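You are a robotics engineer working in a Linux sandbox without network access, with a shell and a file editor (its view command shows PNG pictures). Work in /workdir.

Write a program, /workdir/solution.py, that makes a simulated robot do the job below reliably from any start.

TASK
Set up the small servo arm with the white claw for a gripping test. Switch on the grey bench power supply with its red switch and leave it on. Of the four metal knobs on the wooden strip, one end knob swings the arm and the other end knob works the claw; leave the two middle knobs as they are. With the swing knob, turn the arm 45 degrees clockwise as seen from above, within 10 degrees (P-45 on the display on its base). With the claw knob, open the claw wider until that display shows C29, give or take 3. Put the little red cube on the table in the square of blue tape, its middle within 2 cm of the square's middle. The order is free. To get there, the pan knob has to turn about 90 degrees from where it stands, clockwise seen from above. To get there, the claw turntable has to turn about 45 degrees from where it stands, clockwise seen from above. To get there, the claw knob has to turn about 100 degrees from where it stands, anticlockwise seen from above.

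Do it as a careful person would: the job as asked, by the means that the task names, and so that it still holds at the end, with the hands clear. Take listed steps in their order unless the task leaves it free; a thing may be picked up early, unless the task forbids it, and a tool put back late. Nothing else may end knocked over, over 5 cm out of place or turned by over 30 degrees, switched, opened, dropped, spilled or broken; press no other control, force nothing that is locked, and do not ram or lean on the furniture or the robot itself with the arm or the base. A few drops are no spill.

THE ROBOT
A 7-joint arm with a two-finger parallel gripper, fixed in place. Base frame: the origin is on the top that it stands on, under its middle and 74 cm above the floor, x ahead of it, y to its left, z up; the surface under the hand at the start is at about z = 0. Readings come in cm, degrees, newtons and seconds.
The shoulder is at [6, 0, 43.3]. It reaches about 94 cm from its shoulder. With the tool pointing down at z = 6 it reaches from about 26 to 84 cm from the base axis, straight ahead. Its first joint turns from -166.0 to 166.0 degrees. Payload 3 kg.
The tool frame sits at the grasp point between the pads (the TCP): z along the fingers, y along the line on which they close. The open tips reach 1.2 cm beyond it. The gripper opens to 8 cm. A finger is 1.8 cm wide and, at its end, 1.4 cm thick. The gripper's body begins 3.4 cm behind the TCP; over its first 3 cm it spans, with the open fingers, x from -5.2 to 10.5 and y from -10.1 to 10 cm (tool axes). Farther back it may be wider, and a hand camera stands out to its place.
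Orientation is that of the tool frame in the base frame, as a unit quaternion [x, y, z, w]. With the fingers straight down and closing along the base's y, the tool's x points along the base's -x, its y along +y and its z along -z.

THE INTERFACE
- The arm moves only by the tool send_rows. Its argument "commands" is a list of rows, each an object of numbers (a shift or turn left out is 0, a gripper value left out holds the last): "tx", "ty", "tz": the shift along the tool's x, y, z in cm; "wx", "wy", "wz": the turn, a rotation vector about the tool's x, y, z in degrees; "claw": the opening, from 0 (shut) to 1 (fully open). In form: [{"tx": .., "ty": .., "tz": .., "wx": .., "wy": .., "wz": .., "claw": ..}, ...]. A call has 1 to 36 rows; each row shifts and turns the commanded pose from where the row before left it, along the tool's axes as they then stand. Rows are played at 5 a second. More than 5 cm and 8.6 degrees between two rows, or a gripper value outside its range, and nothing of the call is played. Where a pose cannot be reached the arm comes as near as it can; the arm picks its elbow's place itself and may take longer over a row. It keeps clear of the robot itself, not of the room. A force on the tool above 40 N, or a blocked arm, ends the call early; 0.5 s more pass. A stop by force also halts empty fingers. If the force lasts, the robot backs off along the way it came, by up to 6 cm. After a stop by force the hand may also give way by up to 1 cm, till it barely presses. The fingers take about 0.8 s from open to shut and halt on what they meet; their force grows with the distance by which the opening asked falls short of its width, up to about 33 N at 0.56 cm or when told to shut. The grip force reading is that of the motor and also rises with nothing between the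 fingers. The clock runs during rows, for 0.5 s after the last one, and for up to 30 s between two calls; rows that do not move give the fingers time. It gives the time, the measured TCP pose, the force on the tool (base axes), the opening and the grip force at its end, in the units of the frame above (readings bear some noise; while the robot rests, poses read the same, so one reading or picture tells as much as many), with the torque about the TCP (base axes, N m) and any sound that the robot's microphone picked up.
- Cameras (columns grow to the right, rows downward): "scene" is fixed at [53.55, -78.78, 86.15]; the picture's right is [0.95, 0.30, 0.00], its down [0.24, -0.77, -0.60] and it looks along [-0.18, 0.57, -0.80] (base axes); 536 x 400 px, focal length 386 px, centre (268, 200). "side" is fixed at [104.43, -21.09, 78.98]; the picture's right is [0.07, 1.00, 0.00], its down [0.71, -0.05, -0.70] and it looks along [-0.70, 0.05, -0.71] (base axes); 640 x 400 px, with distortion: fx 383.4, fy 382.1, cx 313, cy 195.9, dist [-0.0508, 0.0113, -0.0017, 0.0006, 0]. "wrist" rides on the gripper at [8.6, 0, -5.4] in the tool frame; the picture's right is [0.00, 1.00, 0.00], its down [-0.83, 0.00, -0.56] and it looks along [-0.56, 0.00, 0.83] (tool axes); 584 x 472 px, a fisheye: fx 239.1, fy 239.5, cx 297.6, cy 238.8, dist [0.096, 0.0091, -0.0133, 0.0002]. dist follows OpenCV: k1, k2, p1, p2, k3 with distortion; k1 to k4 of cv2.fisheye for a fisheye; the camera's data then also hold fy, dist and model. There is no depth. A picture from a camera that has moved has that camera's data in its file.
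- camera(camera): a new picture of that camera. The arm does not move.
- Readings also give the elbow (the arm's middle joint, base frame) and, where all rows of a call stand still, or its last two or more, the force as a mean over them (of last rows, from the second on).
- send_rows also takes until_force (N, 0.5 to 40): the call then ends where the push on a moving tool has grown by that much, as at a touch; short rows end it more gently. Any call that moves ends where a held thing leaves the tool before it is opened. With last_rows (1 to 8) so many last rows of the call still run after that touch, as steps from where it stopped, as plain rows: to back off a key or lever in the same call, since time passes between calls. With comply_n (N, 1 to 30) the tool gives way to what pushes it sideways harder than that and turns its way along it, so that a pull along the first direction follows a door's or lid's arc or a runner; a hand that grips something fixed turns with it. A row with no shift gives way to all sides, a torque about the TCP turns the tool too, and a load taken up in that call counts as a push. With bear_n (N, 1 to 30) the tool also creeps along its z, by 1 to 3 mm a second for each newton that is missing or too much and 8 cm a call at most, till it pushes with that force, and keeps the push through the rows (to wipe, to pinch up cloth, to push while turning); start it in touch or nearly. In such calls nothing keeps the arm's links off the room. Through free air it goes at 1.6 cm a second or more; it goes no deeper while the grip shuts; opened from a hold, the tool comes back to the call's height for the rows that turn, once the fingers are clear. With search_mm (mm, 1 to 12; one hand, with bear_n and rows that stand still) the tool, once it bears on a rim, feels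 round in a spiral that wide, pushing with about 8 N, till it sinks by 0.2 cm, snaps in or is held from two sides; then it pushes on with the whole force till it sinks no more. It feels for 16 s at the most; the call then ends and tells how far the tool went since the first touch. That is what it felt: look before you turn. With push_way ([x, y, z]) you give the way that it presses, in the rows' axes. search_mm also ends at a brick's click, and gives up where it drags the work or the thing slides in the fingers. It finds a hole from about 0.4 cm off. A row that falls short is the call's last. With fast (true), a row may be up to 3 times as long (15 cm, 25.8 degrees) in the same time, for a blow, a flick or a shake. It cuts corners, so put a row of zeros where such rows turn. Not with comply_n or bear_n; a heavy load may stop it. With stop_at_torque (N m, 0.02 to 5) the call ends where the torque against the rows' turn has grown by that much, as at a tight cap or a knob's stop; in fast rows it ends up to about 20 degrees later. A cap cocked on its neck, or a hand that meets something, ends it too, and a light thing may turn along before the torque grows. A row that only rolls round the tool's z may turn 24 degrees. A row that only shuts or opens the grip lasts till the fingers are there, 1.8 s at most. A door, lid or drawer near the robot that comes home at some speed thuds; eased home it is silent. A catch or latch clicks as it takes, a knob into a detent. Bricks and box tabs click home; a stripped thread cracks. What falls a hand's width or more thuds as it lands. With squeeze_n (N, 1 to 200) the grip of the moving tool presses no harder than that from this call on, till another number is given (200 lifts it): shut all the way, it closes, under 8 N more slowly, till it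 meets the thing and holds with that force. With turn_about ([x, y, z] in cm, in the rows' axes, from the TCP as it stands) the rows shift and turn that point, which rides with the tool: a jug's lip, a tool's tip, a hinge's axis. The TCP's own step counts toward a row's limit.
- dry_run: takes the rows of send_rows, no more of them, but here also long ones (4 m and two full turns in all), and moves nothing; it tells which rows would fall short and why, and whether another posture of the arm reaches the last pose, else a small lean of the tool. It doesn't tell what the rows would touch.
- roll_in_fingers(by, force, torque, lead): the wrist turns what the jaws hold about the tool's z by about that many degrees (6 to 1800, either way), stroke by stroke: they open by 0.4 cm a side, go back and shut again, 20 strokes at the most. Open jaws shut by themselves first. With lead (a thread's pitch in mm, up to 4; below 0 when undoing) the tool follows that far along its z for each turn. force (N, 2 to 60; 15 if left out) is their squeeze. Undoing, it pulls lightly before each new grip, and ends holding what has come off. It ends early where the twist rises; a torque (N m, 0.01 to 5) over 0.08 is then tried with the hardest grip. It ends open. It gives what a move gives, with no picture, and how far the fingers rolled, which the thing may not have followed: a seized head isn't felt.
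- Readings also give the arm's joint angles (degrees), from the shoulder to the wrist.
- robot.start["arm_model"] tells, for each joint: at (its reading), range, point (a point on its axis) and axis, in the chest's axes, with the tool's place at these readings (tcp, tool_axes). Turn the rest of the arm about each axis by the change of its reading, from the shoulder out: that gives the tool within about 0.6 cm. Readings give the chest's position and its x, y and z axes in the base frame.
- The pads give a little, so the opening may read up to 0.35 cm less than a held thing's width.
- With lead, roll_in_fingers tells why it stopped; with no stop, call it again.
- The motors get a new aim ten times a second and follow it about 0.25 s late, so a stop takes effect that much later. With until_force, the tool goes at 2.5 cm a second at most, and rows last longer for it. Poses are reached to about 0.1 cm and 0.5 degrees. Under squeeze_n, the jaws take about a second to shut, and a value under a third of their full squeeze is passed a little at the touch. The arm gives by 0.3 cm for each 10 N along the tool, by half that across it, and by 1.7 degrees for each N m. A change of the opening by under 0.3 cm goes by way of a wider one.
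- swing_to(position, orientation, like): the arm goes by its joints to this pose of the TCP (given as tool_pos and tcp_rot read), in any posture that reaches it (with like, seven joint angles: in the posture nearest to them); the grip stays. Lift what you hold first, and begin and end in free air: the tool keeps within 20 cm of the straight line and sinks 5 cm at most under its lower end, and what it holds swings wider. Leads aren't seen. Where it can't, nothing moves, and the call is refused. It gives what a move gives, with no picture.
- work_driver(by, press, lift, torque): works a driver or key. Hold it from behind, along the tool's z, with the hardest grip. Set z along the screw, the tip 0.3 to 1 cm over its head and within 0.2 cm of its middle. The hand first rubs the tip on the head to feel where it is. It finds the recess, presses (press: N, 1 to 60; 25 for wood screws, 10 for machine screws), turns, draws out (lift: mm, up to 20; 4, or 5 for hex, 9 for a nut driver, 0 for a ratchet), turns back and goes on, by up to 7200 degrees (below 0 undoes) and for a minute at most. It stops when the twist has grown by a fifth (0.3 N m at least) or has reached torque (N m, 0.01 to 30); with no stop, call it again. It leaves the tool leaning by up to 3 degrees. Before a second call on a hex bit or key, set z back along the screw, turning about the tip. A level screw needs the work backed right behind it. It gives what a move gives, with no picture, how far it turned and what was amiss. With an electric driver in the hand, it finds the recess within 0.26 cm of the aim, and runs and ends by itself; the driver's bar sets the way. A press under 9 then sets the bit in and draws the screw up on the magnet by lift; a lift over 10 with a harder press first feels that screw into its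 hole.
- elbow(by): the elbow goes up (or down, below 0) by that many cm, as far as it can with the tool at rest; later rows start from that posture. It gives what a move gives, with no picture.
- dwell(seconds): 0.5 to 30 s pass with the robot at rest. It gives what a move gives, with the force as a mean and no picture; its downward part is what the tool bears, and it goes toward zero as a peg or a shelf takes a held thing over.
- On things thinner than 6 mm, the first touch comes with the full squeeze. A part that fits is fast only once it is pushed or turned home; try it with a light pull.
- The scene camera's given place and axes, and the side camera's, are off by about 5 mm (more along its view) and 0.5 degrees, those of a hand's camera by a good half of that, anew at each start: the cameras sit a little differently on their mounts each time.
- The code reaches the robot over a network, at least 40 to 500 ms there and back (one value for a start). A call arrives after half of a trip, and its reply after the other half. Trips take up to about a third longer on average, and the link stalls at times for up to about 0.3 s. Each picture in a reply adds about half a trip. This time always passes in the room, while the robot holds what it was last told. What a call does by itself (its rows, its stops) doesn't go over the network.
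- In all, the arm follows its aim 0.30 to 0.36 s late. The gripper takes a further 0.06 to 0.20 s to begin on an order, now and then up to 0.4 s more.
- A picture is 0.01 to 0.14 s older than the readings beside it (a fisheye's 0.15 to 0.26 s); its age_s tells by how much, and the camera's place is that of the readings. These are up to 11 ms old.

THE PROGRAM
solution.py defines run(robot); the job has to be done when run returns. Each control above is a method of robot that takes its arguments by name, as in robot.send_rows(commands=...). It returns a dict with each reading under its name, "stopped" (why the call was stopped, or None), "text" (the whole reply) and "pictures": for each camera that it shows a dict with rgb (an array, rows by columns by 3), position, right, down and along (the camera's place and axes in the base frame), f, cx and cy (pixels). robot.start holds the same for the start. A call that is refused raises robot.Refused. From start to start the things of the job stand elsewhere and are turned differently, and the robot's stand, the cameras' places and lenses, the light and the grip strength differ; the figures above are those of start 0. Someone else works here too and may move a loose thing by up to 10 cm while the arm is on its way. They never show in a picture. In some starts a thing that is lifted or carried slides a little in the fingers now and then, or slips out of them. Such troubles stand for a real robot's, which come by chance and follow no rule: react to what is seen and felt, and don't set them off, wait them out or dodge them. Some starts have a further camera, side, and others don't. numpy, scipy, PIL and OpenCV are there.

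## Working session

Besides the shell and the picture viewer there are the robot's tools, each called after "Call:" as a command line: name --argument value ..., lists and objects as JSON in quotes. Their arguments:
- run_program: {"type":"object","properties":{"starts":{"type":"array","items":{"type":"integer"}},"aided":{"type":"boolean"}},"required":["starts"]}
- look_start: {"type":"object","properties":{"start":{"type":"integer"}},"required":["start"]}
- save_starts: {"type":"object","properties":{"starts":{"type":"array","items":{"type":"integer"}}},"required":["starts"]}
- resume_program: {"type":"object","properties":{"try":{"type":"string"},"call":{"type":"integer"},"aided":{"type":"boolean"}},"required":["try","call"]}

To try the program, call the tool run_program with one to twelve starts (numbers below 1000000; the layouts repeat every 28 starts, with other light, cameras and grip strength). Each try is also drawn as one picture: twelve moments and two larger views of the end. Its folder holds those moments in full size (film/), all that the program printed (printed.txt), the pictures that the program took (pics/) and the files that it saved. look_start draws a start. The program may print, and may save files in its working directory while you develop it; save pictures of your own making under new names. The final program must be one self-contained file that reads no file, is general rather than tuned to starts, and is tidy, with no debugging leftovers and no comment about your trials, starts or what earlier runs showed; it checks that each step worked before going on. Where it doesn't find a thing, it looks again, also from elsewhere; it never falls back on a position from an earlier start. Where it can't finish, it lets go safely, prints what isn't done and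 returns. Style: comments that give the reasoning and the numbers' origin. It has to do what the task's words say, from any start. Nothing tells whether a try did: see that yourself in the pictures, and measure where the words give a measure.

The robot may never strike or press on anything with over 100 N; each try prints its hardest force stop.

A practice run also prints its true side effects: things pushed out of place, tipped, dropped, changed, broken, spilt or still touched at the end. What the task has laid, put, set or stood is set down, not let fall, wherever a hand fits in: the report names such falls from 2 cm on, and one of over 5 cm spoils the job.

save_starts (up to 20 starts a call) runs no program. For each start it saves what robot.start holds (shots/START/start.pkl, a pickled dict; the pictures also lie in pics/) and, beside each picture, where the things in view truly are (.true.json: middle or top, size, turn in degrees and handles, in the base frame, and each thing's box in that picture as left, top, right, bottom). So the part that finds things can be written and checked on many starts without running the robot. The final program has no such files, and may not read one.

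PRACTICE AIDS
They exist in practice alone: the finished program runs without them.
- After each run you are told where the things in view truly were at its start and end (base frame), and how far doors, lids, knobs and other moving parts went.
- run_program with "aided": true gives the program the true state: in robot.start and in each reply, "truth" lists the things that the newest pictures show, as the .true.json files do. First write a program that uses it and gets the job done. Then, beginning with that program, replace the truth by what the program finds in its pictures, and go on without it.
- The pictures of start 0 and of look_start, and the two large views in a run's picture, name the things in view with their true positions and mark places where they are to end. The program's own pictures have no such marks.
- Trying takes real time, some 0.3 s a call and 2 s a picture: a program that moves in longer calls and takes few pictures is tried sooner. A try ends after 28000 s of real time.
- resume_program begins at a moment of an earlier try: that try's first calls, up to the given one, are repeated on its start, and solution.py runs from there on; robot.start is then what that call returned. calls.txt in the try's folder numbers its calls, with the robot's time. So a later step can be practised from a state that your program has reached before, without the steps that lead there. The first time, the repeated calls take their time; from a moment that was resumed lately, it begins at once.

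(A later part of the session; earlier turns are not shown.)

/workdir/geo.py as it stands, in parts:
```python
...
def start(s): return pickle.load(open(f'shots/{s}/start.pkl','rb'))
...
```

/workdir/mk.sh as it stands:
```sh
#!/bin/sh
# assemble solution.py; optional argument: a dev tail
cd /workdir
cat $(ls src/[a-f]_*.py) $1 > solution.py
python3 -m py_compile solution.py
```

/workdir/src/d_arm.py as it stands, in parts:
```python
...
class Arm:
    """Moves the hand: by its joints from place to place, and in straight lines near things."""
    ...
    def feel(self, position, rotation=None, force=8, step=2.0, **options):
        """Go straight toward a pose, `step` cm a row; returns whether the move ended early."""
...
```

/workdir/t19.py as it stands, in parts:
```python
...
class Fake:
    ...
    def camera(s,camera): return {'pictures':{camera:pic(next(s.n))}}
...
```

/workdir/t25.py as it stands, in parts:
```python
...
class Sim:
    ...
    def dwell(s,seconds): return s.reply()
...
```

```bash
cd /workdir && sed -n 860,1265p solution.py
```

```text
            keys = [start, *[np.r_[spot, middle[2], start[3:] + share * (end - start)[3:]]
                             for share in shares], end]
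            way = stepped(keys, (2, 2, 2, 10, 10))
            gaps = hand_gap(boxes, 1.6, way[:, :3], hand_turned(way[:, 3], way[:, 4]), 2.5)
            if gaps.min() > min(gaps[0] - 0.2, gaps[-1] - 0.2, 2.5):
                # Over 8 cm or 45 degrees, a swing strays no more than some millimetres.
                return stepped(keys, (8, 8, 8, 45, 15))
    return None


class Job:
    def __init__(self, robot):
        self.robot, self.arm = robot, Arm(robot)
        self.fixed_cameras = [name for name in robot.start["pictures"] if name != "wrist"]
        self.mount_error, self.mount_fit = find_mount_error(robot.start["pictures"]["wrist"],
                                                            self.arm.opening)
        self.poses = {}
        # Until the display has been read, the values are those that the task's turns imply.
        self.values, self.values_read = {"P": 0, "C": 17.5}, False
        self.knobs = {"P": KNOBS_ALONG[0], "C": KNOBS_ALONG[-1]}
        self.let_go_at = {}
        self.first_values, self.acted = None, False

    # ------------------------------------------------------------------ looking

    def look(self):
        """A new view from the hand. Open fingers are a new chance to calibrate its camera."""
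        self.arm.rest()
        picture = self.robot.camera(camera="wrist")["pictures"]["wrist"]
        if self.arm.opening > FULLY_OPEN - 0.2:
            error, fit = find_mount_error(picture, self.arm.opening)
            if fit > self.mount_fit:
                self.mount_error, self.mount_fit = error, fit
        return View(picture, self.mount_error)

    def all_views(self):
        return [self.look()] + [View(self.robot.camera(camera=name)["pictures"][name])
                                for name in self.fixed_cameras]

    def obstacles(self, pan=None):
        """The tall things found so far, with the rig's arm as it stands or at another angle."""
        boxes = supply_boxes(self.poses[SUPPLY]) if SUPPLY in self.poses else []
        if DISPLAY in self.poses:
            boxes += rig_boxes(self.poses[DISPLAY], self.values["P"] if pan is None else pan)
        return boxes

    def matches(self, thing, views, middle=(0, 0), radius=100):
        """The thing's matches in these views, the best first.

        The supply has a red rocker and a lit display of its own, so what is seen on it is left out.
        """
        found = []
        for view in views:
            for score, pose in thing.search(view, middle, radius):
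                spot = np.array([[*pose[:2], thing.height]])
                if thing is SUPPLY or in_sight(view.eye, supply_boxes(self.poses[SUPPLY]), spot)[0]:
                    found.append((score, pose))
        return sorted(found, key=lambda match: -match[0])

    def lookouts(self, views):
        """Stances to look round from: toward the square or the rig, and to either side of there.

        The first is close to the base, where no furniture can be. The others are only used
        where the bench has been seen, or once the wall's place is known.
        """
        squares = [match for view in views for match in SQUARE.search(view, (0, 0), 100)]
        marks = [self.poses[thing] for thing in (SQUARE, DISPLAY) if thing in self.poses]
        marks += [pose for _, pose in sorted(squares, key=lambda match: -match[0])]
        middle = marks[0] if marks else self.arm.position
        spots = [(42, 0), (65, 0), (45, -40), (45, 40), (65, -25), (65, 25)]
        for radius, aside in spots if self.arm.room else spots[:2 if marks else 1]:
            heading = bearing((0, 0), middle) + aside
            position = placed((0, 0, heading), (radius, 0, 24))
            # The wrist, 22 higher, is level with the shelf and needs room to turn.
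            if gap(self.arm.room, position + (0, 0, 22)) > 18:
                yield from (Stance(position, heading + turn, -10, 0) for turn in (180, -110, 110))

    def sightings(self, thing):
        """Rough poses: where the thing last was, then what the cameras show from place to place."""
        if thing in self.poses:
            yield self.poses[thing]
        views = self.all_views()
        for lookout in itertools.chain([None], self.lookouts(views)):
            if lookout is not None:
                try:
                    self.arm.go([lookout])
                except NoWay:
                    continue
                views = self.all_views()
            tried = []
            for _, pose in self.matches(thing, views):
                if len(tried) < 3 and all(apart(pose, other) > 5 for other in tried):
                    tried.append(pose)
                    yield pose

    def vantages(self, thing, pose):
        """Stances from which the hand camera has a good close view of the thing."""
        if thing is SUPPLY:
            return [Stance(placed(pose, (-3, -14, 18)), pose[2] - 100, -15, 0)]
        if thing is DISPLAY:
            return [stance._replace(position=np.r_[stance.position[:2], TRAVEL_HEIGHT])
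                    for stance in reading_stances(pose)]
        if thing is STRIP:
            return [Stance(placed(pose, (0, -1, 13)), pose[2] - 90 + side, 0, abs(side))
                    for side in range(-45, 46, 15)]
        stances = []
        for facing, lean in itertools.product(range(0, 360, 30), (0, 25)):
            above = np.r_[pose[:2], TRAVEL_HEIGHT]
            eye = above + hand_turned(facing, lean).apply(CAMERA_PLACE)
            hidden = ~in_sight(eye, self.obstacles(), circle(*pose[:2], 0, 2.2))
            stances.append(Stance(above, facing, lean, 300 * hidden.mean() + lean))
        return stances

    def find(self, thing):
        """The thing's exact pose, from a close look that is centred on it, and that view."""
        for pose in self.sightings(thing):
            for _ in range(3):
                if thing is SUPPLY:
                    self.arm.room = room_around(pose)
                try:
                    self.arm.go(self.vantages(thing, pose))
                except NoWay:
                    break
                view, guess = self.look(), pose
                matches = self.matches(thing, [view], guess, 13)
                if not matches:
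                    break
                score, pose = matches[0]
                if alike(pose, guess, 3, 50, thing.period):
                    if score < thing.sure:
                        break
                    self.poses[thing] = pose
                    return pose, view
        raise Unfinished(f"the {thing.name} was not found")

    # ------------------------------------------------------------------ the supply

    def switch_on(self):
        """Press the rocker's far end until the supply's display is lit."""
        def lit(view):
            return view.sample("glow", placed(self.poses[SUPPLY], SUPPLY_DISPLAY))[0].mean() > 0.15

        supply, view = self.find(SUPPLY)
        if lit(view):
            return
        # The hand comes from the front and leans that way, to keep the wrist from the shelf.
        self.arm.room = room_around(supply)
        self.arm.set_fingers(0)
        front = Stance(placed(supply, (0, -5, TRAVEL_HEIGHT)), supply[2] - 90, -17, 0)
        self.arm.go([front])
        matches = self.matches(SUPPLY, [self.look()], supply, 3)
        if not matches or matches[0][0] < SUPPLY.sure:
            raise Unfinished("the supply's switch is not where it was seen")
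        supply = self.poses[SUPPLY] = matches[0][1]
        # The rocker's raised end is 1.15 behind its pivot and 9.2 high; the tips are 1.2 below
        # the TCP. The rocker tips over at about 6 N, so a slow press ends a little above that.
        over, pressed = placed(supply, [(0, 1.15, 11.2), (0, 1.15, 9.2)])
        rotation = hand_turned(front.facing, front.lean)
        try:
            self.arm.hop(over, rotation)
            self.arm.feel(pressed, force=10, step=0.1)
            self.arm.move(self.arm.position + (0, 0, 1.5), force=30)
        finally:
            self.arm.hop(front.position, rotation)
        self.arm.go(self.vantages(SUPPLY, supply))
        self.arm.set_fingers(FULLY_OPEN)
        if not lit(self.look()):
            raise Unfinished("the supply's display is still dark")

    # ------------------------------------------------------------------ the knobs

    def turn_knob(self, along, degrees):
        """Turn the knob at this place on the strip, anticlockwise as seen from above."""
        strip, _ = self.find(STRIP)
        # The shaft has a flat, which a closing pad can turn toward itself by 25 degrees and more.
        # That can't happen again if the shaft is gripped across the line where it was let go.
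        if along in self.let_go_at:
            headings = self.let_go_at.pop(along) + np.array([0, 180])
        else:
            headings = np.arange(-150, -29, 15) - degrees / 2
        # The camera's bracket had best sweep the strip's free side, not the side with the wires.
        stance = self.arm.go([Stance(placed(strip, (along, 0, 12)), strip[2] + heading, 0,
                                     abs(wrapped(heading + degrees / 2 + 90)) / 2)
                              for heading in headings], roll=-degrees)
        # A strip that has been pushed meanwhile could bring a middle knob between the fingers.
        matches = self.matches(STRIP, [self.look()], strip, 13)
        if not matches or not alike(matches[0][1], strip, 0.7, 5):
            raise Unfinished("the knob strip is not where it was seen")
        rotation = hand_turned(stance.facing)
        over, grip = placed(strip, [(along, 0, KNOB_TOP + 2), (along, 0, KNOB_TOP)])
        self.acted = True
        self.arm.set_fingers(KNOB_OPENING)
        try:
            self.arm.move(over, rotation)
            self.arm.settle(over, rotation)
            self.arm.move(grip, rotation, force=4, step=0.5)
            self.arm.settle(grip, rotation)
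            self.arm.set_fingers(0, KNOB_GRIP)
            if not 0.2 < self.arm.opening < 0.9:
                raise Unfinished("the fingers missed the knob's shaft")
            self.arm.roll(-degrees)
            self.let_go_at[along] = stance.facing + degrees - strip[2]
        finally:
            self.arm.set_fingers(KNOB_OPENING)
            self.arm.rise()
            self.arm.set_fingers(FULLY_OPEN)

    def read_values(self):
        """Read the rig's display, from one place after another until its text is certain."""
        display, _ = self.find(DISPLAY)
        for stance in reading_stances(display):
            if room_for(stance, FULLY_OPEN, self.obstacles()) < 1.5:
                continue
            try:
                self.arm.go([stance])
            except NoWay:
                continue
            view = self.look()
            matches = self.matches(DISPLAY, [view], display, 3)
            values = read_display(view, matches[0][1]) if matches else None
            if values:
                self.poses[DISPLAY], self.values, self.values_read = matches[0][1], values, True
                self.first_values = self.first_values or dict(values)
                return

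    def set_value(self, letter, wanted):
        """Turn the knob for P or C, stroke by stroke, until the display shows the wanted value."""
        other = "C" if letter == "P" else "P"
        if not self.values_read:
            self.read_values()
        for _ in range(5):
            before = dict(self.values)
            error = wanted - before[letter]
            if abs(error) <= CLOSE_ENOUGH[letter]:
                return
            stroke = np.clip(error * KNOB_PER_COUNT[letter], -LONGEST_STROKE, LONGEST_STROKE)
            self.values_read = False
            self.turn_knob(self.knobs[letter], stroke)
            # Should the text be unreadable, the stroke is taken to have done what it should.
            self.values[letter] += stroke / KNOB_PER_COUNT[letter]
            self.read_values()
            change = {key: abs(self.values[key] - before[key]) for key in (letter, other)}
            if change[letter] <= 1 < change[other]:
                self.knobs = {letter: self.knobs[other], other: self.knobs[letter]}
        if abs(wanted - self.values[letter]) > CLOSE_ENOUGH[letter]:
            raise Unfinished(f"the display stays at {letter}{self.values[letter]:.0f}")

    # ------------------------------------------------------------------ the cube

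    def plan_carry(self, cube, square, view, pan):
        """How to bring the cube to the square while the rig's arm is at this angle, or None."""
        boxes = self.obstacles(pan)
        landings = {lean: cube_landings(square, boxes, lean) for lean in GRIP_LEANS}
        if not any(landings.values()):
            return None
        swept = wrapped(bearing((0, 0), square) - bearing((0, 0), cube))
        options = []
        for grip, posture in self.arm.ranked(cube_grips(cube, boxes, view)):
            ends = []
            for landing, laps in itertools.product(landings[grip.lean], (-360, 0, 360)):
                # The last joint does the turning, but for what the arm's sweep brings anyway.
                turn = wrapped(landing.facing - grip.facing) + laps
                if self.arm.chain.margin(posture[None] + (swept - turn) * ROLL_JOINT)[0] > 5:
                    ends.append((grip.dislike + landing.dislike + abs(turn) / 4, landing, turn))
            options += [(*end, grip, posture) for end in sorted(ends, key=lambda end: end[0])[:2]]
        for _, landing, turn, grip, posture in sorted(options, key=lambda option: option[0])[:24]:
            way = carry_way(grip, landing, turn, boxes)
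            postures = way is not None and self.arm.along(posture, way)
            if postures:
                return Carry(pan, grip, posture, postures[1:], landing)
        return None

    def plan_cube(self, cube, square, view):
        """A plan for the cube, if possible with the rig's arm where it is.

        The claw hangs over the square at first, and may hang over the cube at the wanted angle.
        """
        now = self.values["P"]
        others = [pan for pan in (WANTED["P"], *PANS_ASIDE) if abs(pan - now) > CLOSE_ENOUGH["P"]]
        for pan in [now] + others:
            plan = self.plan_carry(cube, square, view, pan)
            if plan:
                return plan
        raise Unfinished("the hand has no room to move the cube")

    def pick_cube(self, cube, plan):
        """Grip the cube and lift it."""
        if not self.arm.enter(plan.grip._replace(position=np.r_[cube[:2], 9]), plan.above):
            raise NoWay()
        # A last look, for it may have been moved meanwhile; the rig may hide it from here.
        view = self.look()
        if in_sight(view.eye, self.obstacles(), circle(*cube[:2], 0, 1.5)).all():
            matches = self.matches(CUBE, [view], cube, 3)
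            if not matches or apart(matches[0][1], cube) > 0.8:
                raise Unfinished("the cube is not where it was seen")
            cube = matches[0][1]
        grip = np.r_[cube[:2], plan.grip.position[2]]
        rotation = hand_turned(plan.grip.facing, plan.grip.lean)
        self.arm.set_fingers(CUBE_OPENING)
        self.arm.move(grip + (0, 0, 2), rotation)
        self.arm.settle(grip + (0, 0, 2), rotation)
        self.arm.feel(grip, rotation, force=4, step=0.4)
        if self.arm.position[2] > grip[2] + 0.6:
            raise Unfinished("the fingers met something above the table")
        self.arm.set_fingers(0, CUBE_GRIP)
        self.check_held()
        self.arm.move(grip + (0, 0, CARRY_LIFT), rotation)

    def holds_cube(self):
        """The cube's 1.6 reads up to 0.35 less between the pads, and more if it sits askew."""
        return 1.1 < self.arm.opening < 2.4

    def check_held(self):
        if not self.holds_cube():
            raise Unfinished("the cube is not in the fingers")

    def carry_cube(self, plan):
        """Bring the held cube to just above the square's middle."""
        for posture in plan.postures:
            self.check_held()
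            if not self.arm.swing(posture):
                raise NoWay()
        over = plan.landing.position + (0, 0, 1)
        rotation = hand_turned(plan.landing.facing, plan.landing.lean)
        self.arm.move(over, rotation)
        self.arm.settle(over, rotation)
        self.check_held()

    def set_down(self):
        """Lower the cube, if it is still held, till it meets the table; let go and back off."""
        self.arm.rest()
        if self.holds_cube():
            self.arm.feel([*self.arm.position[:2], 0.9], force=3, step=0.25)
        self.arm.set_fingers(CUBE_OPENING)
        self.arm.rise()
        self.arm.set_fingers(FULLY_OPEN)

    def place_cube(self):
        """Move the cube until a picture shows it in the square."""
        square = self.poses[SQUARE] if SQUARE in self.poses else self.find(SQUARE)[0]
        for _ in range(4):
            try:
                cube, view = self.find(CUBE)
            except Unfinished:
                # The rig's arm may hide it, so that goes to the other side for the next try.
                self.set_value("P", PANS_ASIDE[0] if self.values["P"] < 0 else WANTED["P"])
                raise
            if apart(cube, square) < CUBE_CLOSE_ENOUGH:
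                return
            plan = self.plan_cube(cube, square, view)
            if plan.pan != self.values["P"]:
                self.set_value("P", plan.pan)
                continue
            self.acted = True
            try:
                self.pick_cube(cube, plan)
                self.carry_cube(plan)
            finally:
                self.poses[CUBE] = np.r_[self.arm.position[:2], 0]
                self.set_down()
        raise Unfinished("the cube does not stay in the square")

    # ------------------------------------------------------------------ the whole

    def attempt(self, step):
        """Do a step, again if a thing was moved or slipped. Returns its trouble, if that lasts."""
        for _ in range(4):
            try:
                step()
                return None
            except (Unfinished, self.robot.Refused) as trouble:
                reason = str(trouble)
                print(f"Setback: {reason}.")
        return reason

    def work(self):
        """Do the job, and return what is amiss at the end."""
        steps = {"opening the claw": lambda: self.set_value("C", WANTED["C"]),
                 "swinging the arm": lambda: self.set_value("P", WANTED["P"]),
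                 "putting the cube into the square": self.place_cube}
        trouble = self.attempt(self.switch_on)
        if trouble:
            return [f"switching on the supply ({trouble})", *steps]
        # Every step looks before it acts, so the last round is a check that all of it still holds.
        for _ in range(3):
            self.acted = self.values_read = False
            troubles = {name: self.attempt(step) for name, step in steps.items()}
            if not self.acted:
                break
        amiss = [f"{name} ({trouble})" for name, trouble in troubles.items() if trouble]
        if self.acted or not self.values_read:
            amiss.append("checking the display at the end")
        elif any(abs(self.values[letter] - self.first_values[letter]) > 1 for letter in "TR"):
            amiss.append("leaving the middle knobs as they were")
        return amiss


def run(robot):
    job = Job(robot)
    amiss = job.work()
    job.attempt(job.arm.rise)
    if amiss:
        print("Not done:", "; ".join(amiss))
    else:
        print(f"Done: the supply is on, the display shows P{job.values['P']} and "
              f"C{job.values['C']}, and the cube is in the square.")
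```

```bash
cd /workdir && ls runs/017_start675 runs/017_start675/film; cat runs/017_start675/printed.txt; cat runs/017_start675/calls.txt | head -60
```

```text
runs/017_start675:
calls.txt
film
film.png
pics
printed.txt
solution.py

runs/017_start675/film:
00_0s.png
01_25s.png
02_43s.png
03_72s.png
04_92s.png
05_118s.png
06_145s.png
07_182s.png
08_228s.png
09_282s.png
10_333s.png
11_398s.png
Done: the supply is on, the display shows P-46 and C29, and the cube is in the square.
1 1.4 s dwell
2 1.6 s camera
3 2.2 s camera
4 2.6 s camera
5 4.9 s swing_to
6 7.1 s swing_to
7 8.9 s swing_to
8 10.4 s swing_to
9 12.3 s swing_to
10 13.6 s dwell
11 13.9 s camera
12 18.9 s send_rows
13 20.5 s swing_to
14 21.8 s swing_to
15 23.2 s swing_to
16 24.6 s dwell
17 24.8 s camera
18 26.2 s swing_to
19 30.8 s send_rows
20 32.2 s send_rows
21 33.5 s swing_to
22 35.5 s swing_to
23 37.1 s swing_to
24 39.1 s send_rows
25 40.5 s dwell
26 40.8 s camera
27 42.3 s dwell
28 42.6 s camera
29 43.2 s camera
30 43.5 s camera
31 47.1 s swing_to
32 49.1 s swing_to
33 50.7 s swing_to
34 52.0 s dwell
35 52.3 s camera
36 53.8 s swing_to
37 59.4 s send_rows
38 60.7 s dwell
39 61.0 s camera
40 63.9 s dwell
41 64.2 s camera
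42 64.7 s camera
43 65.1 s camera
44 71.9 s send_rows
45 73.6 s swing_to
46 75.4 s swing_to
47 76.8 s dwell
48 77.0 s camera
49 77.6 s camera
50 78.0 s camera
51 82.5 s swing_to
52 85.7 s swing_to
53 87.8 s send_rows
54 89.1 s dwell
55 89.4 s camera
56 92.0 s send_rows
57 95.0 s swing_to
58 97.4 s send_rows
59 98.7 s dwell
60 99.0 s camera
```

```bash
cd /workdir && cp solution.py final_6fc1.py && ./mk.sh dev3.py && md5sum solution.py
```

```text
f113953bbed84acf3d0dca87eaae01ea  solution.py
```

Call:
run_program --starts '[675,646]'

```text
start 675: the program ran to its end; ended at 346 s after 181 calls; force stops 0; side effects: none; picture: runs/018_start675/film.png
truly, at the start (base frame, cm): power switch middle [76.8, 1.2, 8.1], turned to -12.0 degrees (shut -12.0, open 12.0); claw turntable middle [46.5, -30.9, 7.5], turned to -0.0 degrees (shut -75.0, open 75.0); test cube middle [60.3, -10.2, 0.8], turned 21.0 degrees; taped square top [61.8, -30.5, 0.0], turned 0.0 degrees; white test lead middle [48.9, -12.1, 2.2]; green test lead middle [46.0, -16.9, 2.3]; claw boom middle [51.2, -31.4, 8.6], turned to -0.0 degrees (shut -25.0, open 50.0); claw thumb middle [60.4, -28.5, 8.8], turned to 17.5 degrees (shut 0.0, open 35.0); claw wrist middle [56.5, -31.1, 7.5], turned to 0.0 degrees (shut -75.0, open 75.0); servo lead rig plug middle [41.3, -28.4, 2.2], turned 0.0 degrees; claw finger middle [60.4, -32.5, 8.8], turned to 17.5 degrees (shut 0.0, open 35.0); servo claw rig middle [46.5, -30.5, 2.5], turned 0.0 degrees; banana plug middle [76.0, 7.0, 9.1], turned 0.0 degrees; flux remover bottle middle [57.4, 12.8, 58.2], turned 10.0 degrees; servo lead middle [19.8, -25.7, 2.0]; parts jar middle [74.0, 11.0, 50.5], turned 0.0 degrees
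truly, at the end (base frame, cm): power switch middle [76.8, 1.2, 8.1], turned to 12.0 degrees (shut -12.0, open 12.0); claw turntable middle [46.3, -30.8, 7.5], turned to -43.1 degrees (shut -75.0, open 75.0); test cube middle [61.9, -30.6, 0.8], turned -149.0 degrees; taped square top [61.8, -30.5, 0.0], turned 0.0 degrees; claw thumb middle [58.2, -37.9, 8.8], turned to 29.0 degrees (shut 0.0, open 35.0); claw wrist middle [53.4, -37.8, 7.5], turned to 0.0 degrees (shut -75.0, open 75.0); claw boom middle [49.3, -34.4, 8.6], turned to -0.0 degrees (shut -25.0, open 50.0); claw finger middle [54.7, -41.7, 8.8], turned to 29.0 degrees (shut 0.0, open 35.0); servo claw rig middle [46.5, -30.5, 2.5], turned 0.0 degrees; small bolt middle [79.3, -23.3, 0.7], turned 160.0 degrees; servo lead rig plug middle [41.3, -28.4, 2.2], turned 0.0 degrees; green test lead middle [46.0, -16.9, 2.3]; small bolt middle [79.9, -21.9, 0.7], turned -160.0 degrees; small bolt middle [79.6, -20.7, 0.7], turned 24.0 degrees; screw dish middle [81.0, -22.0, 1.3], turned 0.0 degrees; small bolt middle [81.5, -23.9, 0.7], turned 8.0 degrees
truly, parts that move: power switch turns from -12 (shut) to 12 (open) degrees: -12 at the start, -12 to 12 on the way, 12 at the end; claw turntable turns from -75 (shut) to 75 (open) degrees: -0 at the start, -43.1 to -0 on the way, -43.1 at the end; claw boom turns from -25 (shut) to 50 (open) degrees: -0 at the start, -0 to -0 on the way, -0 at the end; claw thumb turns from 0 (shut) to 35 (open) degrees: 17.5 at the start, 17.5 to 29 on the way, 29 at the end; claw wrist turns from -75 (shut) to 75 (open) degrees: 0 at the start, 0 to 0 on the way, 0 at the end; claw finger turns from 0 (shut) to 35 (open) degrees: 17.5 at the start, 17.5 to 29 on the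 way, 29 at the end; voltage dial turns from 0 (shut) to 270 (open) degrees: 112.5 at the start, 112.5 to 112.5 on the way, 112.5 at the end; pan knob turns from -150 (shut) to 150 (open) degrees: 0 at the start, -87 to 0.3 on the way, -87 at the end
Done: the supply is on, the display shows P-43 and C29, and the cube is in the square.

start 646: the program ran to its end; ended at 263 s after 152 calls; force stops 0; side effects: none; picture: runs/018_start646/film.png
truly, at the start (base frame, cm): power switch middle [71.8, 1.2, 8.1], turned to -12.0 degrees (shut -12.0, open 12.0); pan knob middle [3.1, -42.6, 2.9], turned to 0.0 degrees (shut -150.0, open 150.0); claw turntable middle [41.5, -30.9, 7.5], turned to -0.0 degrees (shut -75.0, open 75.0); claw knob middle [10.6, -36.7, 2.9], turned to 0.0 degrees (shut -150.0, open 150.0); test cube middle [68.4, -44.2, 0.8], turned 8.0 degrees; taped square top [56.8, -30.5, 0.0], turned 0.0 degrees; tilt knob middle [8.1, -38.7, 2.9], turned to -50.0 degrees (shut -150.0, open 150.0); roll knob middle [5.6, -40.6, 2.9], turned to -0.0 degrees (shut -150.0, open 150.0); knob board middle [6.3, -37.8, 2.0], turned 38.0 degrees; claw wire middle [0.6, -33.4, 5.8]; crocodile clip middle [-1.2, -35.0, 6.0], turned -52.0 degrees; crocodile clip middle [6.2, -29.2, 5.3], turned -52.0 degrees; tilt wire middle [2.0, -30.1, 6.1]; roll wire middle [-1.6, -34.7, 5.3]; pan wire middle [-1.5, -34.5, 5.4]; capacitor middle [1.4, -27.6, 7.4], turned -52.0 degrees
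truly, at the end (base frame, cm): power switch middle [71.8, 1.2, 8.1], turned to 12.0 degrees (shut -12.0, open 12.0); pan knob middle [3.3, -42.5, 2.9], turned to -85.7 degrees (shut -150.0, open 150.0); claw turntable middle [41.3, -30.8, 7.5], turned to -42.4 degrees (shut -75.0, open 75.0); claw knob middle [10.7, -36.6, 2.9], turned to 93.0 degrees (shut -150.0, open 150.0); test cube middle [56.8, -30.6, 0.8], turned -30.0 degrees; taped square top [56.8, -30.5, 0.0], turned 0.0 degrees; claw thumb middle [53.3, -37.8, 8.8], turned to 28.8 degrees (shut 0.0, open 35.0); claw wrist middle [48.5, -37.7, 7.5], turned to 0.0 degrees (shut -75.0, open 75.0); claw finger middle [49.8, -41.6, 8.8], turned to 28.8 degrees (shut 0.0, open 35.0); claw boom middle [44.3, -34.3, 8.6], turned to -0.0 degrees (shut -25.0, open 50.0); servo claw rig middle [41.5, -30.5, 2.5], turned 0.0 degrees; small bolt middle [74.3, -23.3, 0.7], turned 160.0 degrees; servo lead rig plug middle [36.3, -28.4, 2.2], turned 0.0 degrees; green test lead middle [41.0, -16.9, 2.3]; small bolt middle [74.9, -21.9, 0.7], turned -160.0 degrees; small bolt middle [74.6, -20.7, 0.7], turned 24.0 degrees
truly, parts that move: power switch turns from -12 (shut) to 12 (open) degrees: -12 at the start, -12 to 12 on the way, 12 at the end; pan knob turns from -150 (shut) to 150 (open) degrees: 0 at the start, -85.7 to 2.2 on the way, -85.7 at the end; claw turntable turns from -75 (shut) to 75 (open) degrees: -0 at the start, -42.4 to -0 on the way, -42.4 at the end; claw knob turns from -150 (shut) to 150 (open) degrees: 0 at the start, -0.2 to 93 on the way, 93 at the end; tilt knob turns from -150 (shut) to 150 (open) degrees: -50 at the start, -50 to -50 on the way, -50 at the end; roll knob turns from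 -150 (shut) to 150 (open) degrees: -0 at the start, -0 to -0 on the way, -0 at the end; claw boom turns from -25 (shut) to 50 (open) degrees: -0 at the start, -0 to -0 on the way, -0 at the end; claw wrist turns from -75 (shut) to 75 (open) degrees: 0 at the start, 0 to 0 on the way, 0 at the end
Done: the supply is on, the display shows P-42 and C29, and the cube is in the square.
```

```bash
cd /workdir && cat > solution.py <<'EOF'
def run(robot):
    print(robot.start["stopped"])
    print(robot.start["text"][:900])
EOF
sed -n 118,135p runs/017_start646/calls.txt; cat runs/017_start646/printed.txt; grep -n "feel" runs/018_start675/trace.txt | head -3
```

```text
118 206.3 s swing_to
119 207.9 s swing_to
120 209.1 s dwell
121 209.2 s camera
122 214.7 s swing_to
123 218.2 s send_rows
124 219.3 s dwell
125 219.4 s camera
126 223.3 s send_rows
127 226.3 s send_rows
128 227.2 s send_rows
129 228.8 s send_rows
130 231.6 s send_rows
131 232.7 s dwell
132 234.4 s send_rows
133 241.0 s send_rows
134 242.7 s send_rows
135 244.2 s swing_to
Setback: the cube is not in the fingers.
Done: the supply is on, the display shows P-42 and C29, and the cube is in the square.
17:        feel [76.93  2.41  9.69] err [0.03 0.07 0.49] [-42.  79.  57.  79. -53.  54. -72.] [4.34] 
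18:        feel [76.9   2.28 10.78] err [-0.03 -0.13 -0.41] [-43.  78.  58.  80. -52.  55. -72.] [3.67] 
33:        feel [ 39.44 -43.61   4.23] err [0.   0.06 0.09] [-62.  49.   4. 109.  38.  42.  33.] [11.17] 
```

Call:
resume_program --try "017_start675" --call 19

```text
start 675: the program ran to its end; ended at 31 s after 0 calls; force stops 1, the hardest at 40 N; side effects: power switch is still touched; picture: runs/019_start675/film.png
truly, at the start (base frame, cm): power switch middle [76.8, 1.2, 8.1], turned to -12.0 degrees (shut -12.0, open 12.0); claw turntable middle [46.5, -30.9, 7.5], turned to -0.0 degrees (shut -75.0, open 75.0); test cube middle [60.3, -10.2, 0.8], turned 21.0 degrees; taped square top [61.8, -30.5, 0.0], turned 0.0 degrees; white test lead middle [48.9, -12.1, 2.2]; green test lead middle [46.0, -16.9, 2.3]; claw boom middle [51.2, -31.4, 8.6], turned to -0.0 degrees (shut -25.0, open 50.0); claw thumb middle [60.4, -28.5, 8.8], turned to 17.5 degrees (shut 0.0, open 35.0); claw wrist middle [56.5, -31.1, 7.5], turned to 0.0 degrees (shut -75.0, open 75.0); servo lead rig plug middle [41.3, -28.4, 2.2], turned 0.0 degrees; claw finger middle [60.4, -32.5, 8.8], turned to 17.5 degrees (shut 0.0, open 35.0); servo claw rig middle [46.5, -30.5, 2.5], turned 0.0 degrees; banana plug middle [76.0, 7.0, 9.1], turned 0.0 degrees; flux remover bottle middle [57.4, 12.8, 58.2], turned 10.0 degrees; servo lead middle [19.8, -25.7, 2.0]; parts jar middle [74.0, 11.0, 50.5], turned 0.0 degrees
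truly, at the end (base frame, cm): power switch middle [76.8, 1.2, 8.1], turned to 12.0 degrees (shut -12.0, open 12.0); claw turntable middle [46.5, -30.9, 7.5], turned to -0.0 degrees (shut -75.0, open 75.0); test cube middle [60.3, -10.2, 0.8], turned 21.0 degrees; taped square top [61.8, -30.5, 0.0], turned 0.0 degrees; banana plug middle [76.0, 7.0, 9.1], turned 0.0 degrees; banana plug middle [80.8, 7.0, 9.1], turned 0.0 degrees; bench power supply middle [81.0, 2.1, 4.2], turned 0.0 degrees; voltage dial middle [83.5, 0.3, 8.9], turned to 112.5 degrees (shut 0.0, open 270.0); small bolt middle [79.6, -20.7, 0.7], turned 24.0 degrees; small bolt middle [82.6, -21.0, 0.7], turned 105.0 degrees; screw dish middle [81.0, -22.0, 1.3], turned 0.0 degrees; pen pot middle [102.5, -5.0, 4.9], turned 0.0 degrees; small bolt middle [79.3, -23.3, 0.7], turned 160.0 degrees; pen middle [95.0, -17.0, 0.5], turned 10.0 degrees; small bolt middle [81.5, -23.9, 0.7], turned 8.0 degrees; bench power supply cord middle [97.9, 20.1, 2.5]
truly, parts that move: power switch turns from -12 (shut) to 12 (open) degrees: -12 at the start, -12 to 12 on the way, 12 at the end; claw turntable turns from -75 (shut) to 75 (open) degrees: -0 at the start, -0 to -0 on the way, -0 at the end; claw boom turns from -25 (shut) to 50 (open) degrees: -0 at the start, -0 to -0 on the way, -0 at the end; claw thumb turns from 0 (shut) to 35 (open) degrees: 17.5 at the start, 17.5 to 17.5 on the way, 17.5 at the end; claw wrist turns from -75 (shut) to 75 (open) degrees: 0 at the start, 0 to 0 on the way, 0 at the end; claw finger turns from 0 (shut) to 35 (open) degrees: 17.5 at the start, 17.5 to 17.5 on the way, 17.5 at the end; voltage dial turns from 0 (shut) to 270 (open) degrees: 112.5 at the start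, 112.5 to 112.5 on the way, 112.5 at the end
stopped in row 19: the force on the tool passed its limit at 40 N (the readings are from after the stop); the commanded pose is now the measured one
t: 30.8
tool_pos: [76.93, 2.45, 9.69]
tcp_rot: [0.703, -0.696, -0.107, -0.104]
ft_force: [-0.9, 0.2, 1.0]
ft_torque: [0.05, 0.03, 0.01]
width: 0.0
grasp_force: 0.1
joint angles: [-42.2, 79.3, 57.6, 78.8, -52.5, 54.7, -71.9]
elbow: [34.46, -16.71, 45.0]
joints allow a turn about the tool's z of: [230.0, -140.0]
chest position: [0.02, 0.0, 43.3]
chest axes: [[1.0, 0.0, 0.0], [0.0, 1.0, 0.0], [0.0, 0.0, 1.0]]
heard: click
stops so far: 1, the hardest at 40 N
stopped in row 19: the force on the tool passed its limit at 40 N (the readings are from after the stop); the commanded pose is now the measured one
```

```bash
cd /workdir && cat $(ls src/[a-f]_*.py) > solution.py && cat >> solution.py <<'EOF'

def run(robot):
    robot.start.setdefault("arm_model", None)
    class A(Arm):
        def __init__(self, robot):
            self.robot = robot
            self.note(robot.start)
        def note(self, reply):
            Arm.note(self, reply); self.reply = reply
    arm = A(robot)
    over = arm.position.copy(); rot = arm.rotation
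    print("over", over)
    for force, step, z in [(10, 0.1, 9.2), (8, 0.05, 9.2), (10, 0.05, 9.4), (10, 0.1, 9.5)]:
        for k in range(5):
            for side in (0, -2.3):
                top = np.r_[over[0], over[1] + side, 11.2]
                arm.feel(top, rot, force=30)
                arm.feel(np.r_[top[:2], z], rot, force=force, step=step)
                r = arm.reply
                if side == 0:
                    lines = r["text"].splitlines()
                    print(force, step, z, "|", r["tool_pos"], r["ft_force"], "stopped:", r["stopped"], "| click" if "click" in r["text"] else "| -", "|", lines[0][:110] if not lines[0].startswith("t:") else "")
                arm.feel(arm.position + (0, 0, 1.5), force=30)
EOF
```

```text
(no output)
```

Call:
resume_program --try "017_start675" --call 18

```text
start 675: the program ran to its end; ended at 426 s after 130 calls; force stops 0; side effects: none; picture: runs/020_start675/film.png
truly, at the start (base frame, cm): power switch middle [76.8, 1.2, 8.1], turned to -12.0 degrees (shut -12.0, open 12.0); claw turntable middle [46.5, -30.9, 7.5], turned to -0.0 degrees (shut -75.0, open 75.0); test cube middle [60.3, -10.2, 0.8], turned 21.0 degrees; taped square top [61.8, -30.5, 0.0], turned 0.0 degrees; white test lead middle [48.9, -12.1, 2.2]; green test lead middle [46.0, -16.9, 2.3]; claw boom middle [51.2, -31.4, 8.6], turned to -0.0 degrees (shut -25.0, open 50.0); claw thumb middle [60.4, -28.5, 8.8], turned to 17.5 degrees (shut 0.0, open 35.0); claw wrist middle [56.5, -31.1, 7.5], turned to 0.0 degrees (shut -75.0, open 75.0); servo lead rig plug middle [41.3, -28.4, 2.2], turned 0.0 degrees; claw finger middle [60.4, -32.5, 8.8], turned to 17.5 degrees (shut 0.0, open 35.0); servo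 claw rig middle [46.5, -30.5, 2.5], turned 0.0 degrees; banana plug middle [76.0, 7.0, 9.1], turned 0.0 degrees; flux remover bottle middle [57.4, 12.8, 58.2], turned 10.0 degrees; servo lead middle [19.8, -25.7, 2.0]; parts jar middle [74.0, 11.0, 50.5], turned 0.0 degrees
truly, at the end (base frame, cm): power switch middle [76.8, 1.2, 8.1], turned to -11.9 degrees (shut -12.0, open 12.0); claw turntable middle [46.5, -30.9, 7.5], turned to -0.0 degrees (shut -75.0, open 75.0); test cube middle [60.3, -10.2, 0.8], turned 21.0 degrees; taped square top [61.8, -30.5, 0.0], turned 0.0 degrees; voltage dial middle [83.5, 0.3, 8.9], turned to 112.5 degrees (shut 0.0, open 270.0); banana plug middle [76.0, 7.0, 9.1], turned 0.0 degrees; bench power supply middle [81.0, 2.1, 4.2], turned 0.0 degrees; banana plug middle [80.8, 7.0, 9.1], turned 0.0 degrees; small bolt middle [79.6, -20.7, 0.7], turned 24.0 degrees; small bolt middle [82.6, -21.0, 0.7], turned 105.0 degrees; screw dish middle [81.0, -22.0, 1.3], turned 0.0 degrees; small bolt middle [79.3, -23.3, 0.7], turned 160.0 degrees; small bolt middle [81.5, -23.9, 0.7], turned 8.0 degrees; pen middle [95.0, -17.0, 0.5], turned 10.0 degrees; pen pot middle [102.5, -5.0, 4.9], turned 0.0 degrees; bench power supply cord middle [97.9, 20.1, 2.5]
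truly, parts that move: power switch turns from -12 (shut) to 12 (open) degrees: -12 at the start, -12 to 12 on the way, -11.9 at the end; claw turntable turns from -75 (shut) to 75 (open) degrees: -0 at the start, -0 to -0 on the way, -0 at the end; claw boom turns from -25 (shut) to 50 (open) degrees: -0 at the start, -0 to -0 on the way, -0 at the end; claw thumb turns from 0 (shut) to 35 (open) degrees: 17.5 at the start, 17.5 to 17.5 on the way, 17.5 at the end; claw wrist turns from -75 (shut) to 75 (open) degrees: 0 at the start, 0 to 0 on the way, 0 at the end; claw finger turns from 0 (shut) to 35 (open) degrees: 17.5 at the start, 17.5 to 17.5 on the way, 17.5 at the end; voltage dial turns from 0 (shut) to 270 (open) degrees: 112.5 at the start, 112.5 to 112.5 on the way, 112.5 at the end
opped: stopped in row 36: the force on the tool changed by as much as was asked; the commanded pose now lies on the row's line, as far along as the tool got | click | 
8 0.05 9.2 | [76.91, 2.29, 9.7] [0.7, 0.3, 1.4] stopped: stopped in row 33: the force on the tool changed by as much as was asked; the commanded pose now lies on the row's line, as far along as the tool got | click | 
8 0.05 9.2 | [76.95, 2.19, 9.73] [-0.5, -0.5, 1.2] stopped: stopped in row 34: the force on the tool changed by as much as was asked; the commanded pose now lies on the row's line, as far along as the tool got | click | 
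8 0.05 9.2 | [76.94, 2.63, 9.64] [-0.3, 0.4, 0.7] stopped: stopped in row 7: the force on the tool changed by as much as was asked; the commanded pose now lies on the row's line, as far along as the tool got | - | 
8 0.05 9.2 | [76.89, 2.44, 9.68] [-0.2, 0.3, 1.5] stopped: stopped in row 36: the force on the tool changed by as much as was asked; the commanded pose now lies on the row's line, as far along as the tool got | click | 
10 0.05 9.4 | [76.87, 2.47, 9.65] [0.1, 0.3, 0.8] stopped: stopped in row 3: the force on the tool changed by as much as was asked; the commanded pose now lies on the row's line, as far along as the tool got | - | 
10 0.05 9.4 | [76.76, 2.33, 9.71] [0.1, 0.1, 0.7] stopped: stopped in row 34: the force on the tool changed by as much as was asked; the commanded pose now lies on the row's line, as far along as the tool got | click | 
10 0.05 9.4 | [76.79, 2.37, 9.7] [0.7, 1.9, 0.7] stopped: stopped in row 32: the force on the tool changed by as much as was asked; the commanded pose now lies on the row's line, as far along as the tool got | click | 
10 0.05 9.4 | [76.99, 2.34, 9.69] [-0.4, 0.2, 0.9] stopped: stopped in row 36: the force on the tool changed by as much as was asked; the commanded pose now lies on the row's line, as far along as the tool got | click | 
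10 0.05 9.4 | [77.05, 2.42, 9.68] [-2.6, -1.9, 7.6] stopped: None | - | 
10 0.1 9.5 | [76.96, 2.48, 9.64] [-2.0, -0.1, 5.5] stopped: None | click | 
10 0.1 9.5 | [76.7, 2.29, 9.7] [-1.7, 1.9, 4.8] stopped: None | - | 
10 0.1 9.5 | [77.03, 2.4, 9.7] [-0.3, 1.1, 3.2] stopped: None | click | 
10 0.1 9.5 | [77.13, 2.35, 9.7] [0.3, 1.1, 0.6] stopped: stopped in row 18: the force on the tool changed by as much as was asked; the commanded pose now lies on the row's line, as far along as the tool got | click | 
10 0.1 9.5 | [76.77, 2.4, 9.69] [-0.4, 1.8, 3.8] stopped: None | click |
```

```bash
cd /workdir && sed 's/stopped in row \([0-9]*\): the force on the tool changed by as much as was asked; the commanded pose now lies on the row.s line, as far along as the tool got/TOUCH row \1/' runs/020_start675/printed.txt; for d in runs/01[0-4]_*; do [ -f $d/trace.txt ] && grep -m1 "feel \[[ 0-9.-]* 9\.[0-9]*\]" $d/trace.txt | cut -c1-150; done
```

```text
over [76.93  2.36 11.18]
10 0.1 9.2 | [76.97, 2.3, 9.71] [-0.5, 0.5, 9.7] stopped: None | click | 
10 0.1 9.2 | [76.98, 2.39, 9.7] [-0.5, 0.9, 1.4] stopped: TOUCH row 20 | click | 
10 0.1 9.2 | [77.04, 2.47, 9.66] [0.3, -0.3, 0.8] stopped: TOUCH row 20 | click | 
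10 0.1 9.2 | [76.94, 2.4, 9.7] [1.3, 2.4, 0.4] stopped: TOUCH row 22 | click | 
10 0.1 9.2 | [76.95, 2.57, 9.64] [0.1, -0.2, 0.7] stopped: TOUCH row 22 | click | 
8 0.05 9.2 | [76.8, 2.45, 9.69] [0.5, 0.6, 0.4] stopped: TOUCH row 36 | click | 
8 0.05 9.2 | [76.91, 2.29, 9.7] [0.7, 0.3, 1.4] stopped: TOUCH row 33 | click | 
8 0.05 9.2 | [76.95, 2.19, 9.73] [-0.5, -0.5, 1.2] stopped: TOUCH row 34 | click | 
8 0.05 9.2 | [76.94, 2.63, 9.64] [-0.3, 0.4, 0.7] stopped: TOUCH row 7 | - | 
8 0.05 9.2 | [76.89, 2.44, 9.68] [-0.2, 0.3, 1.5] stopped: TOUCH row 36 | click | 
10 0.05 9.4 | [76.87, 2.47, 9.65] [0.1, 0.3, 0.8] stopped: TOUCH row 3 | - | 
10 0.05 9.4 | [76.76, 2.33, 9.71] [0.1, 0.1, 0.7] stopped: TOUCH row 34 | click | 
10 0.05 9.4 | [76.79, 2.37, 9.7] [0.7, 1.9, 0.7] stopped: TOUCH row 32 | click | 
10 0.05 9.4 | [76.99, 2.34, 9.69] [-0.4, 0.2, 0.9] stopped: TOUCH row 36 | click | 
10 0.05 9.4 | [77.05, 2.42, 9.68] [-2.6, -1.9, 7.6] stopped: None | - | 
10 0.1 9.5 | [76.96, 2.48, 9.64] [-2.0, -0.1, 5.5] stopped: None | click | 
10 0.1 9.5 | [76.7, 2.29, 9.7] [-1.7, 1.9, 4.8] stopped: None | - | 
10 0.1 9.5 | [77.03, 2.4, 9.7] [-0.3, 1.1, 3.2] stopped: None | click | 
10 0.1 9.5 | [77.13, 2.35, 9.7] [0.3, 1.1, 0.6] stopped: TOUCH row 18 | click | 
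10 0.1 9.5 | [76.77, 2.4, 9.69] [-0.4, 1.8, 3.8] stopped: None | click | 
        feel [76.99  2.42  9.68] err [-0.01  0.03  0.48] [-42.  79.  57.  79. -52.  54. -71.] [4.24] stopped in row 21: the force on the tool changed 
        feel [76.76  2.3   9.71] err [ 0.   -0.02  0.51] [-42.  78.  56.  80. -51.  53. -71.] [4.27] stopped in row 20: the force on the tool changed 
        feel [ 60.05 -10.32   9.04] err [-0.15  0.07  0.04] [-62.  53.  43. 121. -73.  26.  13.] [10.66] 
        feel [-2.39 66.82  9.83] err [0.04 0.   0.63] [ 48.  73.  54.  92. -52.  46. -63.] [5.48] stopped in row 19: the force on the tool changed by 
        feel [76.87  2.32  9.69] err [-0.06 -0.09  0.49] [-42.  79.  57.  79. -52.  54. -72.] [4.26] stopped in row 19: the force on the tool changed 
        feel [76.97  2.4   9.68] err [0.03 0.03 0.48] [-42.  79.  57.  79. -52.  54. -72.] [4.31] stopped in row 21: the force on the tool changed by 
        feel [76.87  2.24  9.73] err [-0.04 -0.08  0.53] [-42.  78.  57.  80. -52.  53. -71.] [4.3] stopped in row 18: the force on the tool changed b
        feel [77.02  2.66  9.63] err [0.04 0.22 0.43] [-41.  78.  56.  79. -50.  53. -71.] [4.08] stopped in row 21: the force on the tool changed by 
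        feel [-2.36 66.82  9.69] err [ 0.   -0.04  0.49] [ 49.  72.  53.  92. -50.  45. -64.] [5.28] stopped in row 20: the force on the tool changed 
        feel [-2.39 67.01  9.93] err [0.03 0.08 0.73] [ 49.  72.  53.  91. -50.  46. -64.] [5.] stopped in row 15: the force on the tool changed by as
        feel [76.91  2.55  9.78] err [-0.03  0.07  0.58] [-42.  78.  57.  79. -52.  54. -71.] [4.24] stopped in row 17: the force on the tool changed 
        feel [71.94  2.4   9.89] err [ 0.05 -0.    0.69] [-49.  73.  56.  94. -53.  48. -67.] [4.71] stopped in row 17: the force on the tool changed 
        feel [76.73  2.36  9.69] err [0.01 0.02 0.49] [-42.  78.  56.  80. -52.  54. -71.] [4.23] stopped in row 20: the force on the tool changed by 
```

```bash
cd /workdir && cat > solution.py <<'EOF'
def run(robot):
    print(robot.start["text"][:700])
    r = robot.dwell(seconds=0.6)
    print(r["width"], r["grasp_force"])
    robot.camera(camera="wrist")
    robot.camera(camera="side")
EOF
ls runs/017_start646/pics | grep png | tail -25 | tr '\n' ' '
```

```text
047_side.png 057_wrist.png 063_wrist.png 083_wrist.png 088_wrist.png 097_wrist.png 103_wrist.png 124_wrist.png 129_wrist.png 131_wrist.png 132_scene.png 133_side.png 137_wrist.png 140_wrist.png 141_scene.png 142_side.png 146_wrist.png 151_wrist.png 165_wrist.png 168_wrist.png 173_wrist.png 204_wrist.png 207_wrist.png 211_wrist.png 216_wrist.png 
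```

Call:
resume_program --try "017_start646" --call 130

```text
start 646: the program ran to its end; ended at 233 s after 3 calls; force stops 0; side effects: none; picture: runs/021_start646/film.png
truly, at the start (base frame, cm): power switch middle [71.8, 1.2, 8.1], turned to -12.0 degrees (shut -12.0, open 12.0); pan knob middle [3.1, -42.6, 2.9], turned to 0.0 degrees (shut -150.0, open 150.0); claw turntable middle [41.5, -30.9, 7.5], turned to -0.0 degrees (shut -75.0, open 75.0); claw knob middle [10.6, -36.7, 2.9], turned to 0.0 degrees (shut -150.0, open 150.0); test cube middle [68.4, -44.2, 0.8], turned 8.0 degrees; taped square top [56.8, -30.5, 0.0], turned 0.0 degrees; tilt knob middle [8.1, -38.7, 2.9], turned to -50.0 degrees (shut -150.0, open 150.0); roll knob middle [5.6, -40.6, 2.9], turned to -0.0 degrees (shut -150.0, open 150.0); knob board middle [6.3, -37.8, 2.0], turned 38.0 degrees; claw wire middle [0.6, -33.4, 5.8]; crocodile clip middle [-1.2, -35.0, 6.0], turned -52.0 degrees; crocodile clip middle [6.2, -29.2, 5.3], turned -52.0 degrees; tilt wire middle [2.0, -30.1, 6.1]; roll wire middle [-1.6, -34.7, 5.3]; pan wire middle [-1.5, -34.5, 5.4]; capacitor middle [1.4, -27.6, 7.4], turned -52.0 degrees
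truly, at the end (base frame, cm): power switch middle [71.8, 1.2, 8.1], turned to 12.0 degrees (shut -12.0, open 12.0); pan knob middle [3.3, -42.5, 2.9], turned to -86.0 degrees (shut -150.0, open 150.0); claw turntable middle [41.3, -30.8, 7.5], turned to -41.8 degrees (shut -75.0, open 75.0); claw knob middle [10.7, -36.6, 2.9], turned to 95.8 degrees (shut -150.0, open 150.0); test cube middle [61.1, -46.8, 0.8], turned 6.0 degrees; taped square top [56.8, -30.5, 0.0], turned 0.0 degrees; claw thumb middle [53.4, -37.6, 8.8], turned to 28.9 degrees (shut 0.0, open 35.0); claw finger middle [49.9, -41.5, 8.8], turned to 28.9 degrees (shut 0.0, open 35.0); claw wrist middle [48.5, -37.6, 7.5], turned to 0.0 degrees (shut -75.0, open 75.0); screw dish middle [76.0, -22.0, 1.3], turned 0.0 degrees; stripboard middle [94.5, -42.5, 0.8], turned 6.0 degrees; claw boom middle [44.3, -34.3, 8.6], turned to -0.0 degrees (shut -25.0, open 50.0); pliers middle [96.5, -34.3, 0.8], turned -4.0 degrees; servo claw rig middle [41.5, -30.5, 2.5], turned 0.0 degrees; pen middle [90.0, -17.0, 0.5], turned 10.0 degrees; green test lead middle [41.0, -16.9, 2.3]
truly, parts that move: power switch turns from -12 (shut) to 12 (open) degrees: -12 at the start, -12 to 12 on the way, 12 at the end; pan knob turns from -150 (shut) to 150 (open) degrees: 0 at the start, -86 to 1.9 on the way, -86 at the end; claw turntable turns from -75 (shut) to 75 (open) degrees: -0 at the start, -41.8 to -0 on the way, -41.8 at the end; claw knob turns from -150 (shut) to 150 (open) degrees: 0 at the start, -0.2 to 95.8 on the way, 95.8 at the end; tilt knob turns from -150 (shut) to 150 (open) degrees: -50 at the start, -50 to -50 on the way, -50 at the end; roll knob turns from -150 (shut) to 150 (open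) degrees: -0 at the start, -0 to -0 on the way, -0 at the end; claw boom turns from -25 (shut) to 50 (open) degrees: -0 at the start, -0 to -0 on the way, -0 at the end; claw wrist turns from -75 (shut) to 75 (open) degrees: 0 at the start, 0 to 0 on the way, 0 at the end
t: 231.6
tool_pos: [68.48, -44.34, 1.44]
tcp_rot: [0.631, 0.776, 0.001, 0.001]
ft_force: [0.7, -0.4, 0.8]
mean force: [0.07, -0.21, -0.03]
ft_torque: [-0.01, -0.01, -0.01]
width: 0.01
grasp_force: 0.2
joint angles: [-32.5, 82.8, -6.0, 45.2, 7.8, 52.2, 40.2]
elbow: [32.86, -18.37, 39.25]
joints allow a turn about the tool's z of: [80.0, -260.0]
chest position: [-0.0, 0.0, 43.29]
chest axes: [[1.0, 0.0, 0.0], [0.0, 1.0, 0.0], [0.0, 0.0, 1.0]]
0.01 0.1
```

```bash
cd /workdir && python3 -c "
from PIL import Image
import glob
a=Image.open('runs/017_start646/pics/151_wrist.png')
fs=sorted(glob.glob('runs/021_start646/pics/*wrist.png')); print(fs)
b=Image.open(fs[-1])
c=Image.new('RGB',(a.width*2,a.height)); c.paste(a,(0,0)); c.paste(b,(a.width,0)); c.save('v/646_pair.png')"; cp final_6fc1.py solution.py; md5sum solution.py
```

```text
['runs/021_start646/pics/161_wrist.png']
6fc1a0a40d1a52098682945343f53843  solution.py
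```

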